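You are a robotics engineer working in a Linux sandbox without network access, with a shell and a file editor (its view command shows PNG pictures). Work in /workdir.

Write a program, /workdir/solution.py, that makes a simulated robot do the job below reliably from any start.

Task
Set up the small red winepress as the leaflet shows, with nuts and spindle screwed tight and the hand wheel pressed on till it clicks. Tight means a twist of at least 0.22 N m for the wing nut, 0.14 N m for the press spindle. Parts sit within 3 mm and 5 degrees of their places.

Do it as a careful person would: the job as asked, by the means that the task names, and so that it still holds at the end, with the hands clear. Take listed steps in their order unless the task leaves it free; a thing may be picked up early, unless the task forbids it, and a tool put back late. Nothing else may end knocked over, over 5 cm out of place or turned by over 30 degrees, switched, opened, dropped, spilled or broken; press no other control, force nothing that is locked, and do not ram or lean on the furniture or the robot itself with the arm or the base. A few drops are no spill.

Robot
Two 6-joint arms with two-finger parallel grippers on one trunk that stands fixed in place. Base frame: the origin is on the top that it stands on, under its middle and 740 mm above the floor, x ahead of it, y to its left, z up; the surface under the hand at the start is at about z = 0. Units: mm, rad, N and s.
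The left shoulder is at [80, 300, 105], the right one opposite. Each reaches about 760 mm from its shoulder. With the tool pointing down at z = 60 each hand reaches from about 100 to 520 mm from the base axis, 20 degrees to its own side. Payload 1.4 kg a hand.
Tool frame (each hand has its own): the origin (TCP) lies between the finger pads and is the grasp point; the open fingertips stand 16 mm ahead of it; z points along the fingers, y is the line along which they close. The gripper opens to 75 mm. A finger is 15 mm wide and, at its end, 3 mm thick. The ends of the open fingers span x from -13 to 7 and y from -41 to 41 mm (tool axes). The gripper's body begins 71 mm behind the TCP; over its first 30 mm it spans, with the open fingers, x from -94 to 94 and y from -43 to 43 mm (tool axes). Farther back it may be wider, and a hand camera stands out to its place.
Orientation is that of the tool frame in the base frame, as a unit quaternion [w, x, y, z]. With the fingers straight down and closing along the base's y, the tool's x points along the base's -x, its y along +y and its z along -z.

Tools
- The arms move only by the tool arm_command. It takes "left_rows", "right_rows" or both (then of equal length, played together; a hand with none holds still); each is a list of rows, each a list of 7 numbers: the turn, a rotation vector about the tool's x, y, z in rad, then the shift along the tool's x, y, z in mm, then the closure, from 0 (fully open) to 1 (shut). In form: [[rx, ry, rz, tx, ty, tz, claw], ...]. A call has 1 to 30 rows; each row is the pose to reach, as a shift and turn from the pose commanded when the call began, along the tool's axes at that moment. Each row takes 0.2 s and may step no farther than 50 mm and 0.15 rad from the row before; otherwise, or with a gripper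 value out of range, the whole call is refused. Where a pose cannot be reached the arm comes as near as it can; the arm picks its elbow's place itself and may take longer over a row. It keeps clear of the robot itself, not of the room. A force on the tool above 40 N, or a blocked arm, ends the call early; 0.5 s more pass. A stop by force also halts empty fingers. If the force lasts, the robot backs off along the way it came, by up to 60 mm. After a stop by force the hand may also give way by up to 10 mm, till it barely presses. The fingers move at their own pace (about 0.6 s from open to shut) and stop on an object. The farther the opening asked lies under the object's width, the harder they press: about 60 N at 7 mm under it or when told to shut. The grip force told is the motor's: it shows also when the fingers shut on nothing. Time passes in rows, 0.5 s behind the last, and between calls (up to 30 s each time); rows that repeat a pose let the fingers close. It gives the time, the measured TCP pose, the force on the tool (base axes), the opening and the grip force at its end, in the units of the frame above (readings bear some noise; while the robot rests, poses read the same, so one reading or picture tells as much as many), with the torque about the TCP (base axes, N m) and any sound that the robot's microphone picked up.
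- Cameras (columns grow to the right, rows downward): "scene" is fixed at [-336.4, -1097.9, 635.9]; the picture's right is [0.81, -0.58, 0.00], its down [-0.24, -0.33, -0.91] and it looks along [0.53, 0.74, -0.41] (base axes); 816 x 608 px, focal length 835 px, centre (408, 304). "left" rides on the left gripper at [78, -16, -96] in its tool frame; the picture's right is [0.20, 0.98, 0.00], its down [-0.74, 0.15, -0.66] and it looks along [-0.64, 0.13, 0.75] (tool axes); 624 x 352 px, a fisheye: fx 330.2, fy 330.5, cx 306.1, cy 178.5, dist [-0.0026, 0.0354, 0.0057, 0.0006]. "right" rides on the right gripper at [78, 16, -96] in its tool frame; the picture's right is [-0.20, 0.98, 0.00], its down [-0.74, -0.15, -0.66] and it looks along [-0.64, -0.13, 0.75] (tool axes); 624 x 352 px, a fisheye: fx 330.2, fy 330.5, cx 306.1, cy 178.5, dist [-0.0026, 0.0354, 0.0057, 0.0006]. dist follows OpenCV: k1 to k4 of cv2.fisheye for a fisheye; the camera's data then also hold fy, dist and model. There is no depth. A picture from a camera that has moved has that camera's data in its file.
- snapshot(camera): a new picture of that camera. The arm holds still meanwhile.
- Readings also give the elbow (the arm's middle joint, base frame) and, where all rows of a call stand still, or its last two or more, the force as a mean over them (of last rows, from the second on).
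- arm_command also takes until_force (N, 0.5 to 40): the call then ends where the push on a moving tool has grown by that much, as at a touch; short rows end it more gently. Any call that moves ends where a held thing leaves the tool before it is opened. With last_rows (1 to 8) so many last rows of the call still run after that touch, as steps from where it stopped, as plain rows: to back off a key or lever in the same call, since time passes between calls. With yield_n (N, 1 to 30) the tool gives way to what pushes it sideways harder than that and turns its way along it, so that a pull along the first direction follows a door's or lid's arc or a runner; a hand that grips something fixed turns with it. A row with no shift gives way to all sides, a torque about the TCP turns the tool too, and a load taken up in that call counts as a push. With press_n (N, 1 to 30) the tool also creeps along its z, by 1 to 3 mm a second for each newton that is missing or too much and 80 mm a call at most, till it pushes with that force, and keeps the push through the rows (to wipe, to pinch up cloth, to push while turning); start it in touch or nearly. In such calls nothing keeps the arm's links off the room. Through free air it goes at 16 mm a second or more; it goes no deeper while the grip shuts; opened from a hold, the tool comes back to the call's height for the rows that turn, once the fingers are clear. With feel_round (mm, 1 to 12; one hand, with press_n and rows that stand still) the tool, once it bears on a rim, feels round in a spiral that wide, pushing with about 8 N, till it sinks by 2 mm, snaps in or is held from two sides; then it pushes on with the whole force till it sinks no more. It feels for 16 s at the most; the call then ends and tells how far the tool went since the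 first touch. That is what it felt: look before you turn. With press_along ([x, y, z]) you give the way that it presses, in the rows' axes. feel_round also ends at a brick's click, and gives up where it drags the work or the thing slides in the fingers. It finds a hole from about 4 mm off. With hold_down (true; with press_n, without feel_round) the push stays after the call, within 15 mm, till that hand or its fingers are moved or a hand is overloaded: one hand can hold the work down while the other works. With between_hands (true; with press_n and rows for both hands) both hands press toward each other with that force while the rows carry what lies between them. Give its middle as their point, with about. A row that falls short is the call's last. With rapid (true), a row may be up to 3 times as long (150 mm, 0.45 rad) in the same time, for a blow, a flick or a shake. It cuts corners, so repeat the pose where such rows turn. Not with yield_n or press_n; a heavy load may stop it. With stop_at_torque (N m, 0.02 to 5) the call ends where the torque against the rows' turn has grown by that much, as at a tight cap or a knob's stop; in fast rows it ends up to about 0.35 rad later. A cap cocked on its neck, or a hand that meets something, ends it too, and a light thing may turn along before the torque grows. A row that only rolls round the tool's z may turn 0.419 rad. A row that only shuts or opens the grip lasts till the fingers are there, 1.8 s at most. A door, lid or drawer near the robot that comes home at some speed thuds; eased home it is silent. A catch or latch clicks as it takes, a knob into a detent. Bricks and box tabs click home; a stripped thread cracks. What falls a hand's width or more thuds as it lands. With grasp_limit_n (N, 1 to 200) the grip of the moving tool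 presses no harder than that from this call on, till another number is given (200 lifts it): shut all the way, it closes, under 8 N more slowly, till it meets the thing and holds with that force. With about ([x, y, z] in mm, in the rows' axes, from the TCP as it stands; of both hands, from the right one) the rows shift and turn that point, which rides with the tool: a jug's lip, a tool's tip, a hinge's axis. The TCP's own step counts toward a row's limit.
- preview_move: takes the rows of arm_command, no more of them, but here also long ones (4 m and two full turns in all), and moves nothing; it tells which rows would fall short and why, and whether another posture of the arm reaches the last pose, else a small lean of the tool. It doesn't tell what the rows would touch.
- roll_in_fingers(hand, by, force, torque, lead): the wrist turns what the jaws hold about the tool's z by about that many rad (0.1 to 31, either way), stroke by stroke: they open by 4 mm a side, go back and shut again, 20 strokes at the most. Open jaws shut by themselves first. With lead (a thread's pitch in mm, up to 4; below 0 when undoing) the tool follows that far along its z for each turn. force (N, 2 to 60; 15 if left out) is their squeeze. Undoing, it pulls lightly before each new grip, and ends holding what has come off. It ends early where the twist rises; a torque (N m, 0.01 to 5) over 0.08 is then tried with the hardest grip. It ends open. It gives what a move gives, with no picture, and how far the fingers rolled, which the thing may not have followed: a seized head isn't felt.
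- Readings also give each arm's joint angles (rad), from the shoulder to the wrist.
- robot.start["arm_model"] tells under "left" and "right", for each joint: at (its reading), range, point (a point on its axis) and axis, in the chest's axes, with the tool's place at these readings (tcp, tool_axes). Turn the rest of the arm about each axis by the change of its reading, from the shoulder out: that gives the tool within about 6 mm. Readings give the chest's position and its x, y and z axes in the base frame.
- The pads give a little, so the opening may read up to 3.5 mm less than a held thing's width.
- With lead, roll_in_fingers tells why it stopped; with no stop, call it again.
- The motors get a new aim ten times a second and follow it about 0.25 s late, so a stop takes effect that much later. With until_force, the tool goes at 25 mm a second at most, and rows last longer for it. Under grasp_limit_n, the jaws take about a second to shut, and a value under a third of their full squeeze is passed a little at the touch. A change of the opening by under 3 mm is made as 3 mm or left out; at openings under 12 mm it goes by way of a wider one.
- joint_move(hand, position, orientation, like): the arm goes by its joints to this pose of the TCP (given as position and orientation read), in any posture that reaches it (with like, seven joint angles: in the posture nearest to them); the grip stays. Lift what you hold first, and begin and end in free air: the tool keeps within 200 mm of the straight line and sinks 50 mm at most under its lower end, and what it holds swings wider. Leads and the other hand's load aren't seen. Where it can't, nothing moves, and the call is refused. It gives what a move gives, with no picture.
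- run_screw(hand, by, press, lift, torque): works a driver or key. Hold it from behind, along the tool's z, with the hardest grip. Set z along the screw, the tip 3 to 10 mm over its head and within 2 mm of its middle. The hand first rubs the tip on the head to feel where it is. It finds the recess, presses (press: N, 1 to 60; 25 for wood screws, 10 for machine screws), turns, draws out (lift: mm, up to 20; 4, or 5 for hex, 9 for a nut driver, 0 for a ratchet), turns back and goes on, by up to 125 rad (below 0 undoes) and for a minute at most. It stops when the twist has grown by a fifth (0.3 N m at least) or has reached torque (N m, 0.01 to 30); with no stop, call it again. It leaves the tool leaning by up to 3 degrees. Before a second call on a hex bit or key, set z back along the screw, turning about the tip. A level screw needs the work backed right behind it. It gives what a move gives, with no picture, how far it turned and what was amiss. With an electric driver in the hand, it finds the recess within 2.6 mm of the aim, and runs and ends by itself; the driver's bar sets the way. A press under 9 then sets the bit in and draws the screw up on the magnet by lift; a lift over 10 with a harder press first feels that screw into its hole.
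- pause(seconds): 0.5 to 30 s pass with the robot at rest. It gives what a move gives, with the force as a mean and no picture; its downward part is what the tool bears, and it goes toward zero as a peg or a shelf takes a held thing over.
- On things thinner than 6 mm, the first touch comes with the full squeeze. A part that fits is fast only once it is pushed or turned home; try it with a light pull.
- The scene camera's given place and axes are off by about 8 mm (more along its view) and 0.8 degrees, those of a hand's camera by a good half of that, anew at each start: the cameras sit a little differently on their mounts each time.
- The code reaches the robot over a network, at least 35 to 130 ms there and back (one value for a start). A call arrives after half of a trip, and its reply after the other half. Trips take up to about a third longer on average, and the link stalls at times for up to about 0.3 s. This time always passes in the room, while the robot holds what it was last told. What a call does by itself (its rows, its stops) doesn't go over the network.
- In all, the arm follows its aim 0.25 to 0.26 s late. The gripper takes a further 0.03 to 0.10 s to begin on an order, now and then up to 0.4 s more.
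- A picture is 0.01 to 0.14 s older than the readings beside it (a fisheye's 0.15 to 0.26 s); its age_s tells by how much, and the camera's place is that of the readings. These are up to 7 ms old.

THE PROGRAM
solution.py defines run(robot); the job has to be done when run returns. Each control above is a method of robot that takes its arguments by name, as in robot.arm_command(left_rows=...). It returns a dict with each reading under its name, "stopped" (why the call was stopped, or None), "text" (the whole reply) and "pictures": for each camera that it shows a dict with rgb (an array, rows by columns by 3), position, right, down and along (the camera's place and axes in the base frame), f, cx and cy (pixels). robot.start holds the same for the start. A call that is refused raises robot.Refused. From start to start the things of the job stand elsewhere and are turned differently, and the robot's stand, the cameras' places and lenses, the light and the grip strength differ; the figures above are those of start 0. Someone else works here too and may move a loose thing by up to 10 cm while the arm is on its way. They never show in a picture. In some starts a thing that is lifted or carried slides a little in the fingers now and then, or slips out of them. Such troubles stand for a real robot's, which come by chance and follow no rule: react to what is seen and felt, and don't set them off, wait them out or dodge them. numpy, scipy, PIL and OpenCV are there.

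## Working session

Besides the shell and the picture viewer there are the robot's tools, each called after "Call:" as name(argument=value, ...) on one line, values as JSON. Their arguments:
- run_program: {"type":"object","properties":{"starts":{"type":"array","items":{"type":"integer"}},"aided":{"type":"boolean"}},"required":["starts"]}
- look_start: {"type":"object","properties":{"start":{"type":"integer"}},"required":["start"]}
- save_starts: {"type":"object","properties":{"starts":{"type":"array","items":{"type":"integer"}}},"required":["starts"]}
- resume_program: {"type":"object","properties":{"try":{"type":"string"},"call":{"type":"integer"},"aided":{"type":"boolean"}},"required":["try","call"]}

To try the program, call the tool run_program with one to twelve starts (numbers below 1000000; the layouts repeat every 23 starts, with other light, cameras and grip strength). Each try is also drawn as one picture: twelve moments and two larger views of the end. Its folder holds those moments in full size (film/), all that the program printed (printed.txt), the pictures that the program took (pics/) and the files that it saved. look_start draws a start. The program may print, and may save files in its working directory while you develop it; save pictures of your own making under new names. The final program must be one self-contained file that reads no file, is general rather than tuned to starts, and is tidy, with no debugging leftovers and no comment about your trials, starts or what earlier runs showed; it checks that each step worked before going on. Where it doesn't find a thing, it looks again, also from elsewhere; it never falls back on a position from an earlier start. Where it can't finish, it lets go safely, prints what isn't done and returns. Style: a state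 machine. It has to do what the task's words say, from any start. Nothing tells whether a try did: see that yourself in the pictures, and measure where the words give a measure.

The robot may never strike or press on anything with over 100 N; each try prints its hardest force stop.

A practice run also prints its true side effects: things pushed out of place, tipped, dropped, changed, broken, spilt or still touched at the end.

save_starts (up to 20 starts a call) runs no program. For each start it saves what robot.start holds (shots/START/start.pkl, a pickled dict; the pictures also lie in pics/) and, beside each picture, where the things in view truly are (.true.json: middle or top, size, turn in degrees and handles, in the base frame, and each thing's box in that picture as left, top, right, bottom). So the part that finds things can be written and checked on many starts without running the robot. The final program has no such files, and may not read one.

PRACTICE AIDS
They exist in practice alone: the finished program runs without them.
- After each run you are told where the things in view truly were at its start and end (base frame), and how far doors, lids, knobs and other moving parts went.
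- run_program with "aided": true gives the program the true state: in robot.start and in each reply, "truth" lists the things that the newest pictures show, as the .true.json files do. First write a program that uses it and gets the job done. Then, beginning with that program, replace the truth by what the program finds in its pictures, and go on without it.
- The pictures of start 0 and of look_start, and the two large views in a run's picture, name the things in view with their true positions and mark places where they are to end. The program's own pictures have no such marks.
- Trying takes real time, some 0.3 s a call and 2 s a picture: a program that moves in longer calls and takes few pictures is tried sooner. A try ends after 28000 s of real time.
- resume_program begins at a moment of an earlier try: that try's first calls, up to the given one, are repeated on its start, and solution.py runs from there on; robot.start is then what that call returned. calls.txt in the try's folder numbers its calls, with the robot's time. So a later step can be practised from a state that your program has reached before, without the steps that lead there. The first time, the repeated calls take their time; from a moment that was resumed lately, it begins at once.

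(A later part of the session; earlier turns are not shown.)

```bash
cd /workdir; ls; wc -l src/*.py; cat dev/cfg.json; ls runs | tail -30
```

```text
__pycache__
build.sh
cases
dev
pics
runs
sheet.py
shots
solution.py
src
start0
v
   163 src/10_geometry.py
   269 src/20_shapes.py
   160 src/30_belief.py
   266 src/40_vision.py
   394 src/50_search.py
   203 src/60_arm.py
   287 src/70_scene.py
   146 src/75_paths.py
   163 src/78_parts.py
   248 src/80_plans.py
   340 src/85_hands.py
   306 src/90_job.py
  2945 total
{"patience": 9, "resume": {}, "drops": {}, "lab": {"115": "late", "117": "late", "118": "late", "120": "late", "121": "late", "123": "late", "116": "early", "119": "early", "122": "early", "124": "early"}, "real": 4200, "labstaves": 4, "labs": {"late": {"yoke": [1], "nut": [1, 2, 4], "spindle": [1, 2], "wheel": [1, 2, 3]}, "early": {"beaker": [1, 2], "ring": [1], "parcel": [1, 2], "stave": [1, 2, 4, 5, 7, 9]}}}022_start19
022_start20
022_start22
022_start5
022_start6
023_start6
024_start101
024_start102
024_start103
024_start104
025_start105
025_start106
025_start107
025_start108
025_start109
025_start110
025_start111
025_start112
025_start113
025_start114
026_start115
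026_start116
026_start117
026_start118
026_start119
026_start120
026_start121
026_start122
026_start123
026_start124
```

```bash
cd /workdir; cat src/80_plans.py
```

```text
# ---------------------------------------------------------------------------
# Choosing arms, holds and postures
# ---------------------------------------------------------------------------

FINGER_EDGE = np.array([6.5, 0.0, 16.0])
FINGERTIP = np.array([0.0, 0.0, 14.0])
THUMB_OPENING = 31.0
CLICK_FORCES = np.arange(10.0, 51, 5)


def descent(*heights):
    return shift(z=np.array(heights, float))


def handy_twin(thing, pose, grasp):
    """The twin of a pose in which the fingers that hold a part by `grasp` close level and point down the most."""
    twins = PARTS[thing.kind].layings
    heights = (pose @ twins @ grasp)[:, 2]
    return twins[np.argmin(5 * np.abs(heights[:, 1]) + heights[:, 2])]


class Plan:
    """Which arm takes which thing by which hold, and where to: a seat, or a spot on the table."""

    def __init__(self, cost, hand, thing, twin, hold):
        self.cost, self.hand, self.thing, self.twin, self.hold = cost, hand, thing, twin, hold
        self.spot = None


class Planner:
    def __init__(self, scene, hands):
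        self.scene, self.hands = scene, hands
        self.random = np.random.default_rng(0)

    def strain(self, hand, poses, opening, thing=None, lenient=False):
        """How awkward each row of tool poses is; infinite where one is out of reach or the hand is in the table.

        Given the thing that is handled, the room round the whole arm counts too.
        """
        q = hand.arm.tool.joints_for(poses)
        slack = joint_room(q).min(-1) + 0.03 * lenient
        reached = (slack > 0.03) & (hand.dip(poses, opening).max(-1) < 2 * lenient)
        cost = np.where(reached, 0.1 / slack.clip(0.03), np.inf)
        for tried in hand.tried:
            cost += 2 * np.exp(-(norm(q - tried).min(-1) / 0.3) ** 2)
        if thing and reached.any():
            room = hand.room(q[reached].reshape(-1, 6), opening, [thing], True) + 2 * lenient
            room = room.reshape(reached.sum(), -1).min(1)
            cost[reached] += np.where(room > 0.5, 6 / (room.clip(0) + 1), np.inf)
        return cost

    def holds(self, hand, thing, to_seat):
        """The holds in which the hand touches the part with its pads alone."""
        holds = [hold for hold in PARTS[thing.kind].holds if hold.fit_to_seat or not to_seat]
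        for hold in holds:
            balls = hand_balls(hand.arm.side, hold.opening)
            if (thing.shape.distance(apply(hold.pose, balls[:, :3])) - balls[:, 3]).min() > 2:
                yield hold

    def seatings(self, hand, thing, grasp, width, seat, lenient=False):
        """The strain of putting a part into a seat, for each of the turns in which it fits."""
        part = PARTS[thing.kind]
        poses = Berth(self.scene.one(part.base), seat, part.turns[:, None]).pose(part.course) @ grasp
        return self.strain(hand, poses, width + 8, thing, lenient)

    def berth_for_load(self, hand, seat):
        """The best way into the seat for what the hand holds; None if there is none."""
        thing = hand.arm.held
        part = PARTS[thing.kind]
        costs = self.seatings(hand, thing, inv(thing.local.value), hand.hold.width, seat, lenient=True)
        if np.isfinite(costs.min()):
            return Berth(self.scene.one(part.base), seat, part.turns[costs.argmin()])

    def pickings(self, hand, thing, poses, hold, roughly=False):
        """The strain of taking a part that lies at some poses, for each of its twins; `roughly` skips the room round it."""
        part = PARTS[thing.kind]
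        grasps = poses[..., None, :, :] @ part.twins @ hold.pose
        pitch = np.arccos(-grasps[..., 2, 2].clip(-1, 1))
        usable = (np.abs(grasps[..., 2, 1]) < 0.4) & (pitch < (26 if hold.sink else 71) * DEG)
        cost = np.full(usable.shape, np.inf)
        if usable.any():
            course = descent(0, part.lift) @ grasps[usable][:, None]
            cost[usable] = self.strain(hand, course, hold.opening, None if roughly else thing)
        return cost + 0.75 * pitch ** 2 + hold.cost

    def endings(self, thing, seat):
        """The arms and holds with which a part can be put into the seat, with their strain."""
        endings = [(hand, hold, self.seatings(hand, thing, hold.pose, hold.width, seat).min() + 0.75 * hold.pitch ** 2)
                   for hand in self.hands for hold in self.holds(hand, thing, True)]
        return [ending for ending in endings if np.isfinite(ending[2])]

    def hardest(self, thing, seats):
        """The index of the seat that is hardest to get at; it is filled while there is most room."""
        def ease(seat):
            return sum(np.exp(-strain - 2 * hold.pitch ** 2) for _, hold, strain in self.endings(thing, seat)
                       if hold.width == PARTS[thing.kind].holds[0].width)
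        return int(np.argmin([ease(seat) for seat in seats])) if len(seats) > 2 else 0

    def best_pick(self, thing, pose, endings):
        plans = [Plan(np.inf, None, thing, None, None)]
        for hand, hold, strain in endings:
            costs = self.pickings(hand, thing, pose, hold)
            plans.append(Plan(strain + costs.min(), hand, thing, PARTS[thing.kind].twins[costs.argmin()], hold))
        return min(plans, key=lambda plan: plan.cost)

    def clearance(self, thing, poses, enough):
        """The free space round a thing in each of some poses on the table."""
        skin = apply(poses, thing.shape.skin[::5])
        room = np.minimum(self.scene.distance(skin, enough, [thing]), stand_distance(skin))
        return np.minimum(room, self.scene.bench.inset(skin) + 15).min(-1)

    def free_spots(self, thing):
        """For each way to lay a thing down: free poses on the table and how cramped they are."""
        for rest, _ in STEADY_RESTS[thing.kind]:
            x, y, yaw = self.random.uniform((130, -600, -np.pi), (560, 700, np.pi), (5000, 3)).T
            poses = shift(x, y) @ turn(2, yaw) @ rest
            bare = self.scene.bench.bare(apply(poses, thing.shape.skin[::5])).min(-1)
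            room = self.clearance(thing, poses, 50)
            free = room > 20
            if free.any():
                yield poses[free], (50 - room[free]) / 20 + 2 * (bare[free] < 8)

    def spot_for_load(self, hand):
        """Where the hand can lay down what it holds."""
        thing = hand.arm.held
        for spots, cramped in self.free_spots(thing):
            spots = spots @ handy_twin(thing, spots[0], inv(thing.local.value))
            falls = hand.fall(spots)
            poses = hand.tool_pose(descent(0, 20) @ (shift(z=falls) @ spots)[:, None])
            costs = cramped + self.strain(hand, poses, hand.hold.opening, lenient=True) + 10 * np.abs(poses[:, 0, 2, 1])
            costs += norm((poses[:, 0] - hand.arm.pose)[:, :2, 3]) / 300 + falls / 2
            best = np.argsort(costs)[:80]
            costs = costs[best] + self.strain(hand, poses[best], hand.hold.opening, thing, lenient=True)
            if np.isfinite(costs.min()):
                return spots[best[costs.argmin()]]
        raise Trouble(f"there is no place to lay the {thing.kind} down")

    def first_legs(self, thing):
        """Some easy and some less easy ways to take a thing, wherever it is to go."""
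        plans = [Plan(cost, hand, thing, twin, hold) for hand in self.hands for hold in self.holds(hand, thing, False)
                 for cost, twin in zip(self.pickings(hand, thing, thing.pose, hold), PARTS[thing.kind].twins)
                 if np.isfinite(cost)]
        plans.sort(key=lambda plan: plan.cost)
        return [plans[k] for k in np.unique(np.geomspace(1, len(plans), 20).astype(int) - 1)] if plans else []

    def detour(self, thing, endings):
        """The best way to lay a thing down elsewhere, from where it can go to its seat, and the cost of both legs."""
        legs, best, least = self.first_legs(thing), None, np.inf
        for spots, cramped in self.free_spots(thing) if legs and endings else ():
            useful = sorted(endings, key=lambda ending: ending[2] + self.pickings(
                ending[0], thing, spots[:60], ending[1], roughly=True).min(initial=np.inf))[:14]
            twins = [handy_twin(thing, spots[0], leg.hold.pose) for leg in legs]
            courses = np.array([descent(0, 20) @ spots[:, None] @ twin @ leg.hold.pose for leg, twin in zip(legs, twins)])
            there = np.array([leg.cost + self.strain(leg.hand, course, leg.hold.opening) for leg, course in zip(legs, courses)])
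            there += 0.75 * np.arccos(-courses[:, :, 0, 2, 2].clip(-1, 1)) ** 2
            hopeful = np.argsort(there.min(0) + cramped)[:1200]
            onward = np.min([strain + self.pickings(hand, thing, spots[hopeful], hold, True).min(1)
                             for hand, hold, strain in useful], 0)
            for k in hopeful[np.argsort((there.min(0) + cramped)[hopeful] + onward)[:30]]:
                onward = cramped[k] + self.best_pick(thing, spots[k], useful).cost
                for leg, twin, course, cost in zip(legs, twins, courses[:, k], there[:, k] + onward):
                    if cost < least:
                        cost += self.strain(leg.hand, course[None], leg.hold.opening, thing)[0]
                        if cost < least:
                            best, least, leg.spot = leg, cost, spots[k] @ twin
            if best:
                break
        return best, least

    def plan(self, things, seat):
        """The next carry that takes one of the things to the seat or nearer to it; None if there is none."""
        endings = self.endings(things[0], seat)
        plan = min((self.best_pick(thing, thing.pose, endings) for thing in things), key=lambda plan: plan.cost)
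        if plan.cost > 7:
            for thing in things:
                detour, cost = self.detour(thing, endings)
                if cost + 2 < plan.cost:
                    return detour
        return plan if np.isfinite(plan.cost) else None

    def hook(self, hand, thing, way):
        """The shut fingertips' poses just behind the nearest wall of a thing that is to go along `way`."""
        azimuth, pitch, roll = lattice(span(20, 20), np.arange(5, 66, 10), span(105, 15)).T * DEG
        turned = turn(2, heading(-way) + azimuth) @ turn(1, np.pi - pitch) @ turn(2, roll) @ shift(z=-16)
        balls = hand_balls(hand.arm.side, 0)[:2 * len(FINGER_BALLS)]
        fingers = apply(turned, balls[:, :3])
        floor = max(0, apply(thing.pose, thing.shape.ends.reshape(-1, 3))[:, 2].min())
        lifts = shift(z=floor + 2.5 - (fingers[..., 2] - balls[:, 3]).min(1))
        places = shift(*(thing.middle * [1, 1, 0] - span(thing.shape.radius + 30, 4)[:, None] * way).T)
        poses = places @ (lifts @ turned)[:, None]
        gaps = (thing.shape.distance(apply(inv(thing.pose) @ poses, balls[:, :3])) - balls[:, 3]).min(-1)
        behind = np.logical_or.accumulate(gaps < -1, 1) & (gaps > 4)
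        return poses[np.arange(len(poses)), behind.argmax(1)][behind.any(1)], pitch[behind.any(1)]

    def drag(self, thing):
        """The hand, the hooking pose and the shift that draw a thing to where it is easier to take."""
        best, least = None, np.inf
        for hand, angle in itertools.product(self.hands, span(180, 20)[1:] * DEG):
            way = apply(turn(2, angle), unit((hand.arm.base - thing.middle) * [1, 1, 0]))
            shifts = np.arange(0, 131, 10)[:, None] * way
            room = self.clearance(thing, shift(*shifts.T) @ thing.pose, 30)
            reach = norm((thing.middle + shifts - hand.arm.base)[:, :2])
            free = np.minimum.accumulate(room) > min(2, room[0] - 1)
            gain = np.where(free, room / 12 - np.abs(reach - 400) / 40, -np.inf)
            if gain[3:].max() > gain[0]:
                pull = shifts[3 + gain[3:].argmax()]
                poses, pitch = self.hook(hand, thing, way)
                course = np.array([shift(z=25), np.eye(4), shift(*pull / 2), shift(*pull)]) @ poses[:, None]
                costs = self.strain(hand, course, 0, thing) + 3 * pitch ** 2 - gain[3:].max()
                if costs.min(initial=np.inf) < least:
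                    best, least = (hand, poses[costs.argmin()], pull), costs.min()
        return best

    def window(self, thing):
        """The hand, its grips and the range of bearings that give the longest strokes, over a quarter turn, on a screw."""
        thread, axis = THREADS[thing.kind], shift(*thing.pose[:3, 3])
        best, most = None, -np.inf
        for hand, pitch in itertools.product(self.hands, np.arange(20, 66, 5) * DEG):
            bearings = heading(thing.middle - hand.arm.base) + span(175, 5) * DEG
            grips = np.array([turn(2, (90 - pinch.azimuth) * DEG) @ Hold(pinch, pitch).pose for pinch in thread.pinches])
            poses = axis @ turn(2, bearings)[:, None] @ grips
            gearing = np.abs(np.gradient(hand.arm.tool.joints_for(poses), bearings, axis=0)).max((1, 2))
            awkward = np.maximum(self.strain(hand, poses, thread.opening, thing), 1.15 * gearing)
            for limit in (2.5, 6):
                for run in np.split(np.arange(len(awkward)), np.flatnonzero(np.diff(awkward < limit)) + 1):
                    score = min(len(run), 27) - 4 * pitch - 2 * limit
                    if awkward[run[0]] < limit and len(run) > 19 and score > most:
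                        best, most = (hand, grips, bearings[run[0]], bearings[run[-1]]), score
        if not best:
            raise Trouble(f"no hand can turn the {thing.kind}")
        return best

    def thumb(self, wheel):
        """The hand and the pose, relative to the wheel's web, in which two fingertips can press hardest."""
        azimuth, pitch = lattice(span(180, 10)[1:], np.arange(15, 61, 5)).T * DEG
        turned = turn(2, azimuth) @ turn(1, np.pi - pitch) @ shift(*-FINGER_EDGE)
        web, options = apply(wheel.pose, WEB_TOP * UP), []
        for hand in self.hands:
            poses = shift(*web) @ descent(14, -4) @ turned[:, None]
            q = hand.arm.tool.joints_for(shift(*web) @ turned)
            bend = give(hand.arm.tool.frames(q), FINGER_EDGE)
            force = (CLICK_FORCES * (joint_room(q[:, None] + CLICK_FORCES[:, None] * bend[:, None]) > 0.01)).max(1)
            costs = self.strain(hand, poses, THUMB_OPENING, wheel) - force / 4 + 100 * norm(bend)
            options.append((costs.min(), hand, turned[costs.argmin()]))
        cost, hand, pose = min(options, key=lambda option: option[0])
        if not np.isfinite(cost):
            raise Trouble("no hand can press on the wheel")
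        return hand, pose
```

```bash
cd /workdir; cat src/78_parts.py
```

```text
# ---------------------------------------------------------------------------
# How each part is held, where it goes and how it gets there
# ---------------------------------------------------------------------------

def spins(count):
    return turn(2, np.arange(count) * 2 * np.pi / count)


def either_way_up(kind, twins):
    return np.r_[twins, twins @ upside_down(kind)]


def key(z, xy=(0, 0), twist=0, down=0):
    """A pose relative to a seat (mm, degrees), with the force that the hand presses down with there (N)."""
    return np.array([*xy, z, 0, 0, twist * DEG, down], float)


def feel(rim, depth, twist=0, down=1.5):
    """Comes down on a rim without a push, and then presses on into it, turning to and fro."""
    return [key(rim - 1), key(rim - 2, twist=twist, down=down), key(rim - depth, twist=-twist, down=down)]


class Pinch(typing.NamedTuple):
    """The fingers close on a point of a part along `azimuth`, turned by `tilt` about the part's x axis.

    The point lies `depth` ahead of the TCP. For a pinch that only just holds, the fingertips `sink` on to the table.
    The part's `width` there may be off by `leeway`; the fingers come to it `margin` wider. A pinch that is second
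    best has a `cost`.
    """
    point: tuple
    azimuth: float
    width: float
    depth: float
    tilt: float = 0
    sink: float = 0
    leeway: float = 3
    margin: float = 15
    cost: float = 0


class Hold:
    """A pinch, with the tool pitched about the line along which the fingers close."""

    def __init__(self, pinch, pitch, fit_to_seat=False):
        self.pinch = (shift(*pinch.point) @ turn(0, pinch.tilt * DEG) @ turn(2, (pinch.azimuth - 90) * DEG)
                      @ turn(1, np.pi - pitch))
        self.pose, self.pitch, self.fit_to_seat = self.pinch @ shift(z=-pinch.depth), pitch, fit_to_seat
        self.width, self.sink, self.leeway = pinch.width, pinch.sink, pinch.leeway
        self.opening = min(FULL_OPENING, pinch.width + pinch.margin - pinch.sink)
        self.cost = norm(np.array(pinch.point[:2])) / 70 + pinch.cost

    def fits(self, opening):
        return self.width - 3 - self.leeway < opening < self.width + self.leeway


class Part:
    """One step of the leaflet.

    `seats` lie in the frame of `base`. The part looks the same after each of the `twins` and fits its
    seat after each of the `turns`. `entry` leads through free air to just above the seat or its rim.
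    `catch` finds the way past that rim, to below the height `caught`, with aims `stride` apart. `home`
    leads on to below the height `deep`, where the part is let go. The tool pitches by up to `pitch`
    degrees at the seat; the `spare` pinches serve only to move the part on the table, where it may be let go
    `askew` to topple by itself. Once in, the part
    can shift by about `play` mm and lean by about `lean` rad; it has to be seen within `near` mm of its seat.
    """

    def __init__(self, base, seats, twins, pinches, weight, entry, home, catch=(), caught=2.2, deep=2.2, stride=0.0,
                 turns=None, spare=(), askew=(), pitch=70, force=200, lift=16, play=0.4, lean=0.003, near=4.0):
        self.base, self.seats, self.weight, self.force, self.lift = base, seats, weight, force, lift
        self.play, self.near = np.array([play, play, 0.4, lean, lean, 0.03]), near
        self.caught, self.deep, self.stride = caught, deep, stride
        self.twins, self.turns, self.layings = twins, twins if turns is None else turns, np.array([*twins, *askew])
        self.entry, self.catch, self.home = (np.reshape(keys, (-1, 7)) for keys in (entry, catch, home))
        self.course = np.r_[self.entry, self.catch[-1:], self.home[-1:]]
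        self.course[:, 2] = self.course[:, 2].clip(0)
        self.holds = [Hold(pinch, angle * DEG, pinch in pinches and abs(angle) <= pitch)
                      for pinch in (*pinches, *spare) for angle in span(175, 5)]


class Thread:
    """How a screwed part is turned: the pinches to take it by, and the twist at which it is surely tight.

    Each pinch holds for so many small `steps` under load.
    """

    def __init__(self, lead, twins, pinches, steps, opening, force, snug, tight):
        self.lead, self.twins, self.pinches, self.opening, self.force = lead, twins, pinches, opening, force
        self.steps, self.snug, self.tight = steps, snug, tight


class Berth:
    """A seat, with the turn in which a part goes into it."""

    def __init__(self, base, seat, turned):
        self.base, self.seat, self.turned = base, seat, turned

    frame = property(lambda self: self.base.pose @ self.seat)

    def pose(self, keys):
        return self.frame @ motion(keys[..., :6]) @ self.turned

    def place(self, thing):
        """A thing's pose as a key."""
        return np.r_[six_vector(inv(self.frame) @ thing.pose @ inv(self.turned)), 0]

    def offset(self, thing):
        """How far a thing is beside its seat and above it (mm), and how far it leans (rad)."""
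        T = inv(self.frame) @ thing.pose
        return norm(T[:2, 3]), T[2, 3], angle_between(T[:3, 2], UP)

    def on_axis(self, thing):
        """The pose of a thing that stands straight over its seat, at the height and turn that it has."""
        T = inv(self.frame) @ thing.pose
        return self.frame @ shift(z=T[2, 3]) @ turn(2, heading(T[:, 0]))


ROUND = spins(24)
STUD_RIM = STUD_TOP - SHOULDER_Z
PLUNGER_SEAT = PLATE_TOP + PARCEL_HEIGHT + 1
SPINDLE_SEAT = PLUNGER_SEAT + PLUNGER_HEIGHT - SHOULDER_Z
SPINDLE_RIM = YOKE_HEIGHT - SPINDLE_SEAT
PARTS = {
    "beaker": Part("press", [shift(*BEAKER_SPOT, SPOT_TOP)], ROUND, [Pinch((0, 0, 28), 0, 53, 10)], weight=0.9, force=20,
                   entry=[key(12, (-11, -11)), key(2, (-11, -11)), key(2)], home=[key(0)], near=1.9),
    "ring": Part("press", [shift(z=TRAY_FLOOR)], spins(8), [Pinch((47.3, 0, 15), azimuth, 18.6, 10) for azimuth in (0, 180)],
                 weight=3.7, entry=[key(16), key(7)], home=[*feel(4, 3, 2), key(-1, down=1.5)], stride=0.8),
    "parcel": Part("press", [shift(z=PLATE_TOP)], either_way_up("parcel", ROUND), [Pinch((0, 0, 23), 0, 58, 10)],
                   turns=ROUND, weight=0.7, force=4, entry=[key(26), key(4)], home=[key(0)], near=1.9),
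    "stave": Part("ring", spins(8) @ shift(x=SLOT_RADIUS), either_way_up("stave", spins(2)),
                  [Pinch((0, 0, 78), 0, 12, 8), Pinch((0, 0, 78), 90, 26, 11), Pinch((0, 0, 78), 90, 26, 14.5, cost=2)],
                  spare=[Pinch((0, 0, 45), 0, 12, 8, cost=1), Pinch((0, 0, 45), 90, 26, 13.5, cost=1)], turns=spins(2),
                  weight=0.17, lift=28, entry=[key(33), key(25.5)], catch=feel(RING_HEIGHT, 6, down=2), caught=17, stride=1.6,
                  home=[key(3, down=1.5)], deep=15, lean=0.015),
    "hoop": Part("ring", [shift(z=STAVE_LENGTH - HOOP_SKIRT)], spins(8),
                 [Pinch((50.4, 0, 14.5), azimuth, 15, 11) for azimuth in (0, 180)], weight=2.2, entry=[key(24), key(16.5)],
                 catch=feel(HOOP_SKIRT, 4, 2, 1), caught=11.5, stride=0.8, home=[key(6)], deep=9.5, play=1.2, near=2.7),
    "plunger": Part("press", [shift(z=PLUNGER_SEAT)], ROUND, [Pinch((0, 0, 57), 0, 27.8, 10)], weight=1.0,
                    entry=[key(63), key(30), key(5)], home=[key(0.5)], deep=3, near=1.9),
    "yoke": Part("press", [shift(z=SHOULDER_Z) @ turn(2, np.pi / 2)], spins(2),
                 [Pinch((x, 0, 9), 90, 27.8, 11, cost=6 * (abs(x) > 50)) for x in (0, -35, 35, -70, 70)], weight=3.9,
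                 spare=[Pinch((x, -9, 7), 90, 14, 12, tilt=90, cost=abs(x) / 20) for x in (0, -35, 35, -70, 70)],
                 askew=[inv(resting("yoke", 0)) @ resting("yoke", -35)],
                 entry=[key(34), key(29.5)], catch=feel(STUD_RIM, 6, 1), caught=22.5, stride=0.8, home=[key(0, down=2)], deep=10),
    "nut": Part("press", shift(y=np.array([-POST_Y, POST_Y]), z=SHOULDER_Z + YOKE_HEIGHT), spins(2),
                [Pinch((0, 0, 15), 0, 37.6, 12, margin=24), Pinch((0, 0, 15), 0, 37.6, 17.5, sink=4, cost=4)],
                spare=[Pinch((0, 0, 10.9), azimuth, 18, 12, tilt=90, leeway=7, margin=20) for azimuth in (90, -90)],
                weight=0.2, turns=ROUND, pitch=115, entry=[key(21), key(15)], catch=feel(STUD_RIM - YOKE_HEIGHT, 4, 4),
                caught=10.4, stride=0.8, home=[key(7, twist=-15, down=1.5)], deep=10.4),
    "spindle": Part("yoke", [shift(z=SPINDLE_SEAT)], spins(6), [Pinch((0, 0, 56.5), 0, 29, 10)], turns=ROUND, pitch=115,
                    spare=[Pinch((0, 0, 8), 0, 13.5, 13), Pinch((0, 0, 28), 0, 13.5, 12)], weight=1.3,
                    entry=[key(SPINDLE_RIM + 9), key(SPINDLE_RIM + 3.5)], catch=feel(SPINDLE_RIM, 5, 4),
                    caught=SPINDLE_RIM - 1.4, stride=0.8, home=[key(SPINDLE_RIM - 6, twist=-15, down=1.5)],
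                    deep=SPINDLE_RIM - 0.3),
    "wheel": Part("spindle", [shift(z=HEX_TOP)], ROUND, [Pinch((0, 0, 8), 0, 58, 12)], weight=0.7, entry=[key(22), key(16.5)],
                  catch=feel(PEG_TOP - HEX_TOP - 1, 5, 4), caught=11, stride=0.8, home=[key(2, down=3)], deep=11),
}
THREADS = {
    "nut": Thread(1.25, spins(2), [Pinch((0, 0, 16), 0, 37.6, 11), Pinch((-13, 0, 17), 90, 3.4, 12)], steps=(3, 20),
                  opening=56, force=200, snug=0.22, tight=0.36),
    "spindle": Thread(2.5, spins(72), [Pinch((0, 0, 56.5), 90, 28, 10)], steps=(20,),
                      opening=46, force=38, snug=0.18, tight=0.32),
}
```

```bash
cd /workdir; cat src/90_job.py
```

```text
# ---------------------------------------------------------------------------
# The job, as a state machine
# ---------------------------------------------------------------------------

PATIENCE = 12
MOST_STROKES = 70
FASTENED = ("nut", "spindle", "wheel")


class State(enum.Enum):
    SURVEY = "survey"
    CHOOSE = "choose"
    SEARCH = "search"
    SWEEP = "sweep"
    VERIFY = "verify"
    NOT_FOUND = "not_found"
    DRAG = "drag"
    FETCH = "fetch"
    SET_DOWN = "set_down"
    INSERT = "insert"
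    CHECK = "check"
    GRIP_THREAD = "grip_thread"
    RUN_DOWN = "run_down"
    TIGHTEN = "tighten"
    CLICK = "click"
    ADVANCE = "advance"
    REVIEW = "review"
    RECOVER = "recover"
    FINISH = "finish"
    DONE = "done"


class Job:
    """Each state is a method that does its work, checks it and returns the next state."""

    def __init__(self, robot):
        self.scene = Scene(robot)
        self.hands = [Hand(self.scene, arm) for arm in self.scene.arms]
        self.planner = Planner(self.scene, self.hands)
        self.todo = {kind: list(part.seats) for kind, part in PARTS.items()}
        self.kind = self.seat = self.thing = self.plan = self.berth = self.screwing = self.lost = None
        self.hand, self.pictures, self.leads, self.swept, self.setbacks = self.hands[0], [], [], False, 0

    def run(self):
        state = State.SURVEY
        while state is not State.DONE:
            state = self.step(state)
        left = [kind for kind, seats in self.todo.items() if seats]
        print("Not done: " + ", ".join(left) + "." if left else "The winepress is set up.")

    def step(self, state):
        self.scene.searching = state in (State.SEARCH, State.SWEEP, State.VERIFY)
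        try:
            return getattr(self, state.value)()
        except Trouble as trouble:
            print(f"{state.name}: {trouble}")
            return self.setback(State.RECOVER)

    def use(self, hand):
        """Makes a hand the working one, with the other out of its way."""
        self.hand = next(other for other in self.hands if other is not hand)
        self.hand.park()
        self.hand = hand

    def forget_tries(self):
        for hand in self.hands:
            hand.tried, hand.arm.clicked = [], False

    def setback(self, state):
        """Goes on to a state, unless the present step has had too many setbacks."""
        self.setbacks += 1
        return state if self.setbacks <= PATIENCE else State.FINISH if self.setbacks <= PATIENCE + 4 else State.DONE

    def miss(self):
        """The thing isn't where it was taken to be; a stave may have been moved with its rack."""
        thing = self.thing
        self.hand.withdraw()
        thing.missed_at.append(thing.middle)
        if thing.parent is self.scene.one("rack") and len(thing.missed_at) == 1:
            thing = thing.parent
            thing.missed_at.append(thing.middle)
        thing.found = False
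        return self.setback(State.SEARCH)

    def survey(self):
        self.scene.take_stock()
        return State.CHOOSE if self.scene.press.known else self.setback(State.SURVEY)

    def choose(self):
        self.kind = next((kind for kind, seats in self.todo.items() if seats), None)
        if self.kind is None:
            return State.REVIEW
        loose = [thing for thing in self.scene.all(self.kind) if not thing.seated]
        found = [thing for thing in loose if thing.known]
        self.thing = (found or loose)[0]
        if not found:
            return self.setback(State.SEARCH)
        seats = self.todo[self.kind]
        parents = self.scene.one(PARTS[self.kind].base), None, self.scene.one("rack")
        misplaced, on_table, racked = ([thing for thing in found if thing.parent is parent] for parent in parents)
        if not misplaced:
            seats.insert(0, seats.pop(self.planner.hardest(self.thing, seats)))
        plans = (self.planner.plan(group, seats[0]) for group in ([misplaced] if misplaced else [on_table, racked]) if group)
        self.seat, self.plan = seats[0], next(filter(None, plans), None)
        return State.FETCH if self.plan else self.setback(State.DRAG)

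    def look_round(self, place, distance, count):
        self.use(min(self.hands, key=lambda hand: norm(place - hand.arm.base)))
        return self.hand.look_round(place, distance, count)

    def search(self):
        """Looks round the place where the thing was last."""
        self.lost, self.swept = self.thing.parent if self.thing.found else self.thing, False
        self.leads = []
        for place in self.lost.missed_at[-1:]:
            self.pictures = self.look_round(place * [1, 1, 0], 290, 4)
            self.leads = self.scene.leads(self.lost, self.pictures, square(place, 220))[:2]
        return State.VERIFY

    def sweep(self):
        """Looks over the whole table."""
        self.use(self.hands[0])
        self.pictures = [picture for hand in self.hands for picture in hand.look_everywhere()]
        self.leads, self.swept = self.scene.leads(self.lost, self.pictures, AREA)[:4], True
        return State.VERIFY

    def verify(self):
        """Takes a close look at the likeliest place."""
        thing = self.lost
        if not self.leads:
            return State.NOT_FOUND if self.swept or thing.parent and len(thing.missed_at) < 3 else State.SWEEP
        place = self.leads.pop(0).middle
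        pictures = self.look_round(place, 200, 3)
        pictures += [picture for picture in self.pictures if picture.shows(apply(inv(picture.eye.pose), place[None]), [])]
        found = self.scene.leads(thing, pictures[:5], square(place, 50))
        if not found or found[0].quality < (0.65 if thing.parent else 0.53 - 0.015 * self.setbacks):
            thing.ruled_out.append(place)
            return State.VERIFY
        self.scene.accept(thing, found[0])
        thing.seated = False
        return State.CHOOSE

    def not_found(self):
        """A thing that was on or in another is taken to be still there; any other is looked for again later."""
        thing = self.lost
        thing.found = thing.parent is not None
        self.setbacks += 0 if thing.found else 2
        return State.CHECK if thing.seated else State.CHOOSE

    def drag(self):
        drag = self.planner.drag(self.thing)
        if drag is None:
            print(f"The {self.kind} seems to be out of reach.")
        else:
            self.use(drag[0])
            self.hand.drag(self.thing, *drag[1:])
        return self.miss()

    def fetch(self):
        plan = self.plan
        self.thing, self.berth = plan.thing, None
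        self.use(plan.hand)
        if not (self.hand.approach(plan.thing, plan.twin, plan.hold) and self.hand.take(plan.thing, plan.twin, plan.hold)):
            return self.miss()
        return State.INSERT if plan.spot is None else State.SET_DOWN

    def set_down(self):
        """Lays the load on the table. What doesn't stand there may roll, and is looked for anew."""
        spot = self.planner.spot_for_load(self.hand) if self.plan.spot is None else self.plan.spot
        self.plan.spot = self.berth = None
        self.hand.set_down(spot)
        self.hand.withdraw()
        standing = spot[2, 2] > 0.9 and self.hand.inspect(self.thing, MOVED_ON_TABLE)
        return self.setback(State.CHOOSE) if standing else self.miss()

    def insert(self):
        self.berth = self.planner.berth_for_load(self.hand, self.seat)
        if self.berth is None:
            return State.SET_DOWN
        self.hand.insert(self.berth)
        self.hand.let_go(self.berth.base)
        self.thing.seated = True
        for stave in self.scene.all("stave") if self.kind == "hoop" else ():
            stave.loosen(PARTS["stave"].play, stave.pose)
        return State.CHECK

    def sits_well(self):
        part = PARTS[self.kind]
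        aside, above, lean = self.berth.offset(self.thing)
        highest = part.deep + 1 if self.kind in FASTENED else 3
        return aside < part.near + 0.25 * self.setbacks and above < highest and lean < 5 * DEG

    def seated_pose(self):
        return self.berth.on_axis(self.thing) if self.kind in FASTENED else self.berth.pose(key(0))

    def check(self):
        """Looks whether the part that was let go sits as it should."""
        thing, part = self.thing, PARTS[self.kind]
        self.hand.withdraw()
        if not self.hand.inspect(thing, 2 * LET_GO, self.seated_pose(), self.sits_well):
            return self.miss()
        if not self.sits_well():
            thing.seated = False
            aside, above, lean = self.berth.offset(thing)
            raise Trouble(f"the {self.kind} is {aside:.1f} mm beside its seat, {above:.1f} mm above it "
                          f"and leans by {lean / DEG:.0f} degrees")
        if part.stride:
            thing.put(self.seated_pose(), part.play, self.berth.base, self.seated_pose())
        self.screwing = None
        return State.GRIP_THREAD if self.kind in THREADS else State.CLICK if self.kind in FASTENED else State.ADVANCE

    def grip_thread(self):
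        if self.screwing is None:
            self.forget_tries()
            self.screwing = Screwing(self.thing, *self.planner.window(self.thing))
            self.use(self.screwing.hand)
        if self.screwing.strokes > MOST_STROKES:
            self.screwing.let_go()
            return State.FINISH
        self.screwing.take_hold()
        return State.TIGHTEN if self.screwing.snug else State.RUN_DOWN

    def run_down(self):
        self.screwing.run_down()
        if self.screwing.snug:
            return State.TIGHTEN
        self.hand.arm.relax()
        return State.GRIP_THREAD

    def tighten(self):
        if not self.screwing.tighten():
            self.hand.arm.relax()
            return State.GRIP_THREAD
        self.screwing.let_go()
        self.hand.inspect(self.thing, 3 * ON_THREAD)
        return State.ADVANCE

    def click(self):
        hand, thumb = self.planner.thumb(self.thing)
        self.use(hand)
        hand.press(self.thing, thumb)
        hand.inspect(self.thing, 2 * LET_GO, self.berth.pose(key(0)))
        if not any(arm.clicked for arm in self.scene.arms) or self.berth.offset(self.thing)[1] > 2.2 + self.setbacks:
            raise Trouble("the wheel hasn't clicked home")
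        return State.ADVANCE

    def advance(self):
        self.todo[self.kind].pop(0)
        self.thing.missed_at, self.thing.ruled_out = [], []
        self.setbacks, self.thing = 0, None
        self.forget_tries()
        return State.CHOOSE

    def review(self):
        """The beaker is the one part that nothing holds in place, so it gets a last look."""
        self.kind, self.thing = "beaker", self.scene.one("beaker")
        self.berth = Berth(self.scene.press, PARTS["beaker"].seats[0], np.eye(4))
        self.use(min(self.hands, key=lambda hand: norm(self.thing.middle - hand.arm.base)))
        seen = self.hand.inspect(self.thing, 2 * LET_GO, self.berth.pose(key(0)), self.sits_well)
        if not seen or self.berth.offset(self.thing)[0] > 2.8:
            self.todo["beaker"] = [self.berth.seat]
            return State.CHECK
        return State.FINISH

    def recover(self):
        """Gets the working hand clear after a trouble, and goes back to the step that has to be redone."""
        if not self.scene.press.known:
            return State.SURVEY
        hand, arm, thing = self.hand, self.hand.arm, self.thing
        if arm.held:
            part = PARTS[self.kind]
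            aside, above, _ = self.berth.offset(thing) if self.berth else (np.inf, np.inf, 0)
            if hand.has_load() and aside < 5 and above < part.caught:
                thing.seated = True
            elif not hand.has_load():
                thing.seated = aside < 15 and above < part.entry[0, 2] + 10
            if thing.seated or not hand.has_load():
                hand.let_go(self.berth.base if thing.seated else None)
                if not thing.seated:
                    return self.miss()
        elif arm.claw == 1:
            arm.grip(arm.opening + 15)
        if self.berth:
            self.berth.base.loosen(5 * PLAY)
        hand.withdraw()
        arm.fix_aim()
        if arm.held:
            return State.INSERT if self.setbacks % 2 and hand.hold.fits(arm.opening) else State.SET_DOWN
        return State.CHECK if thing and thing.seated else State.CHOOSE

    def finish(self):
        """Lays down what is still held and takes the hands clear."""
        for self.hand in self.hands if self.scene.bench else ():
            arm = self.hand.arm
            arm.fix_aim()
            if arm.held and self.hand.has_load():
                self.hand.set_down(self.planner.spot_for_load(self.hand))
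            elif arm.claw == 1:
                arm.held = None
                arm.grip(arm.opening + 15)
            self.hand.park()
        return State.DONE


def run(robot):
    Job(robot).run()
```

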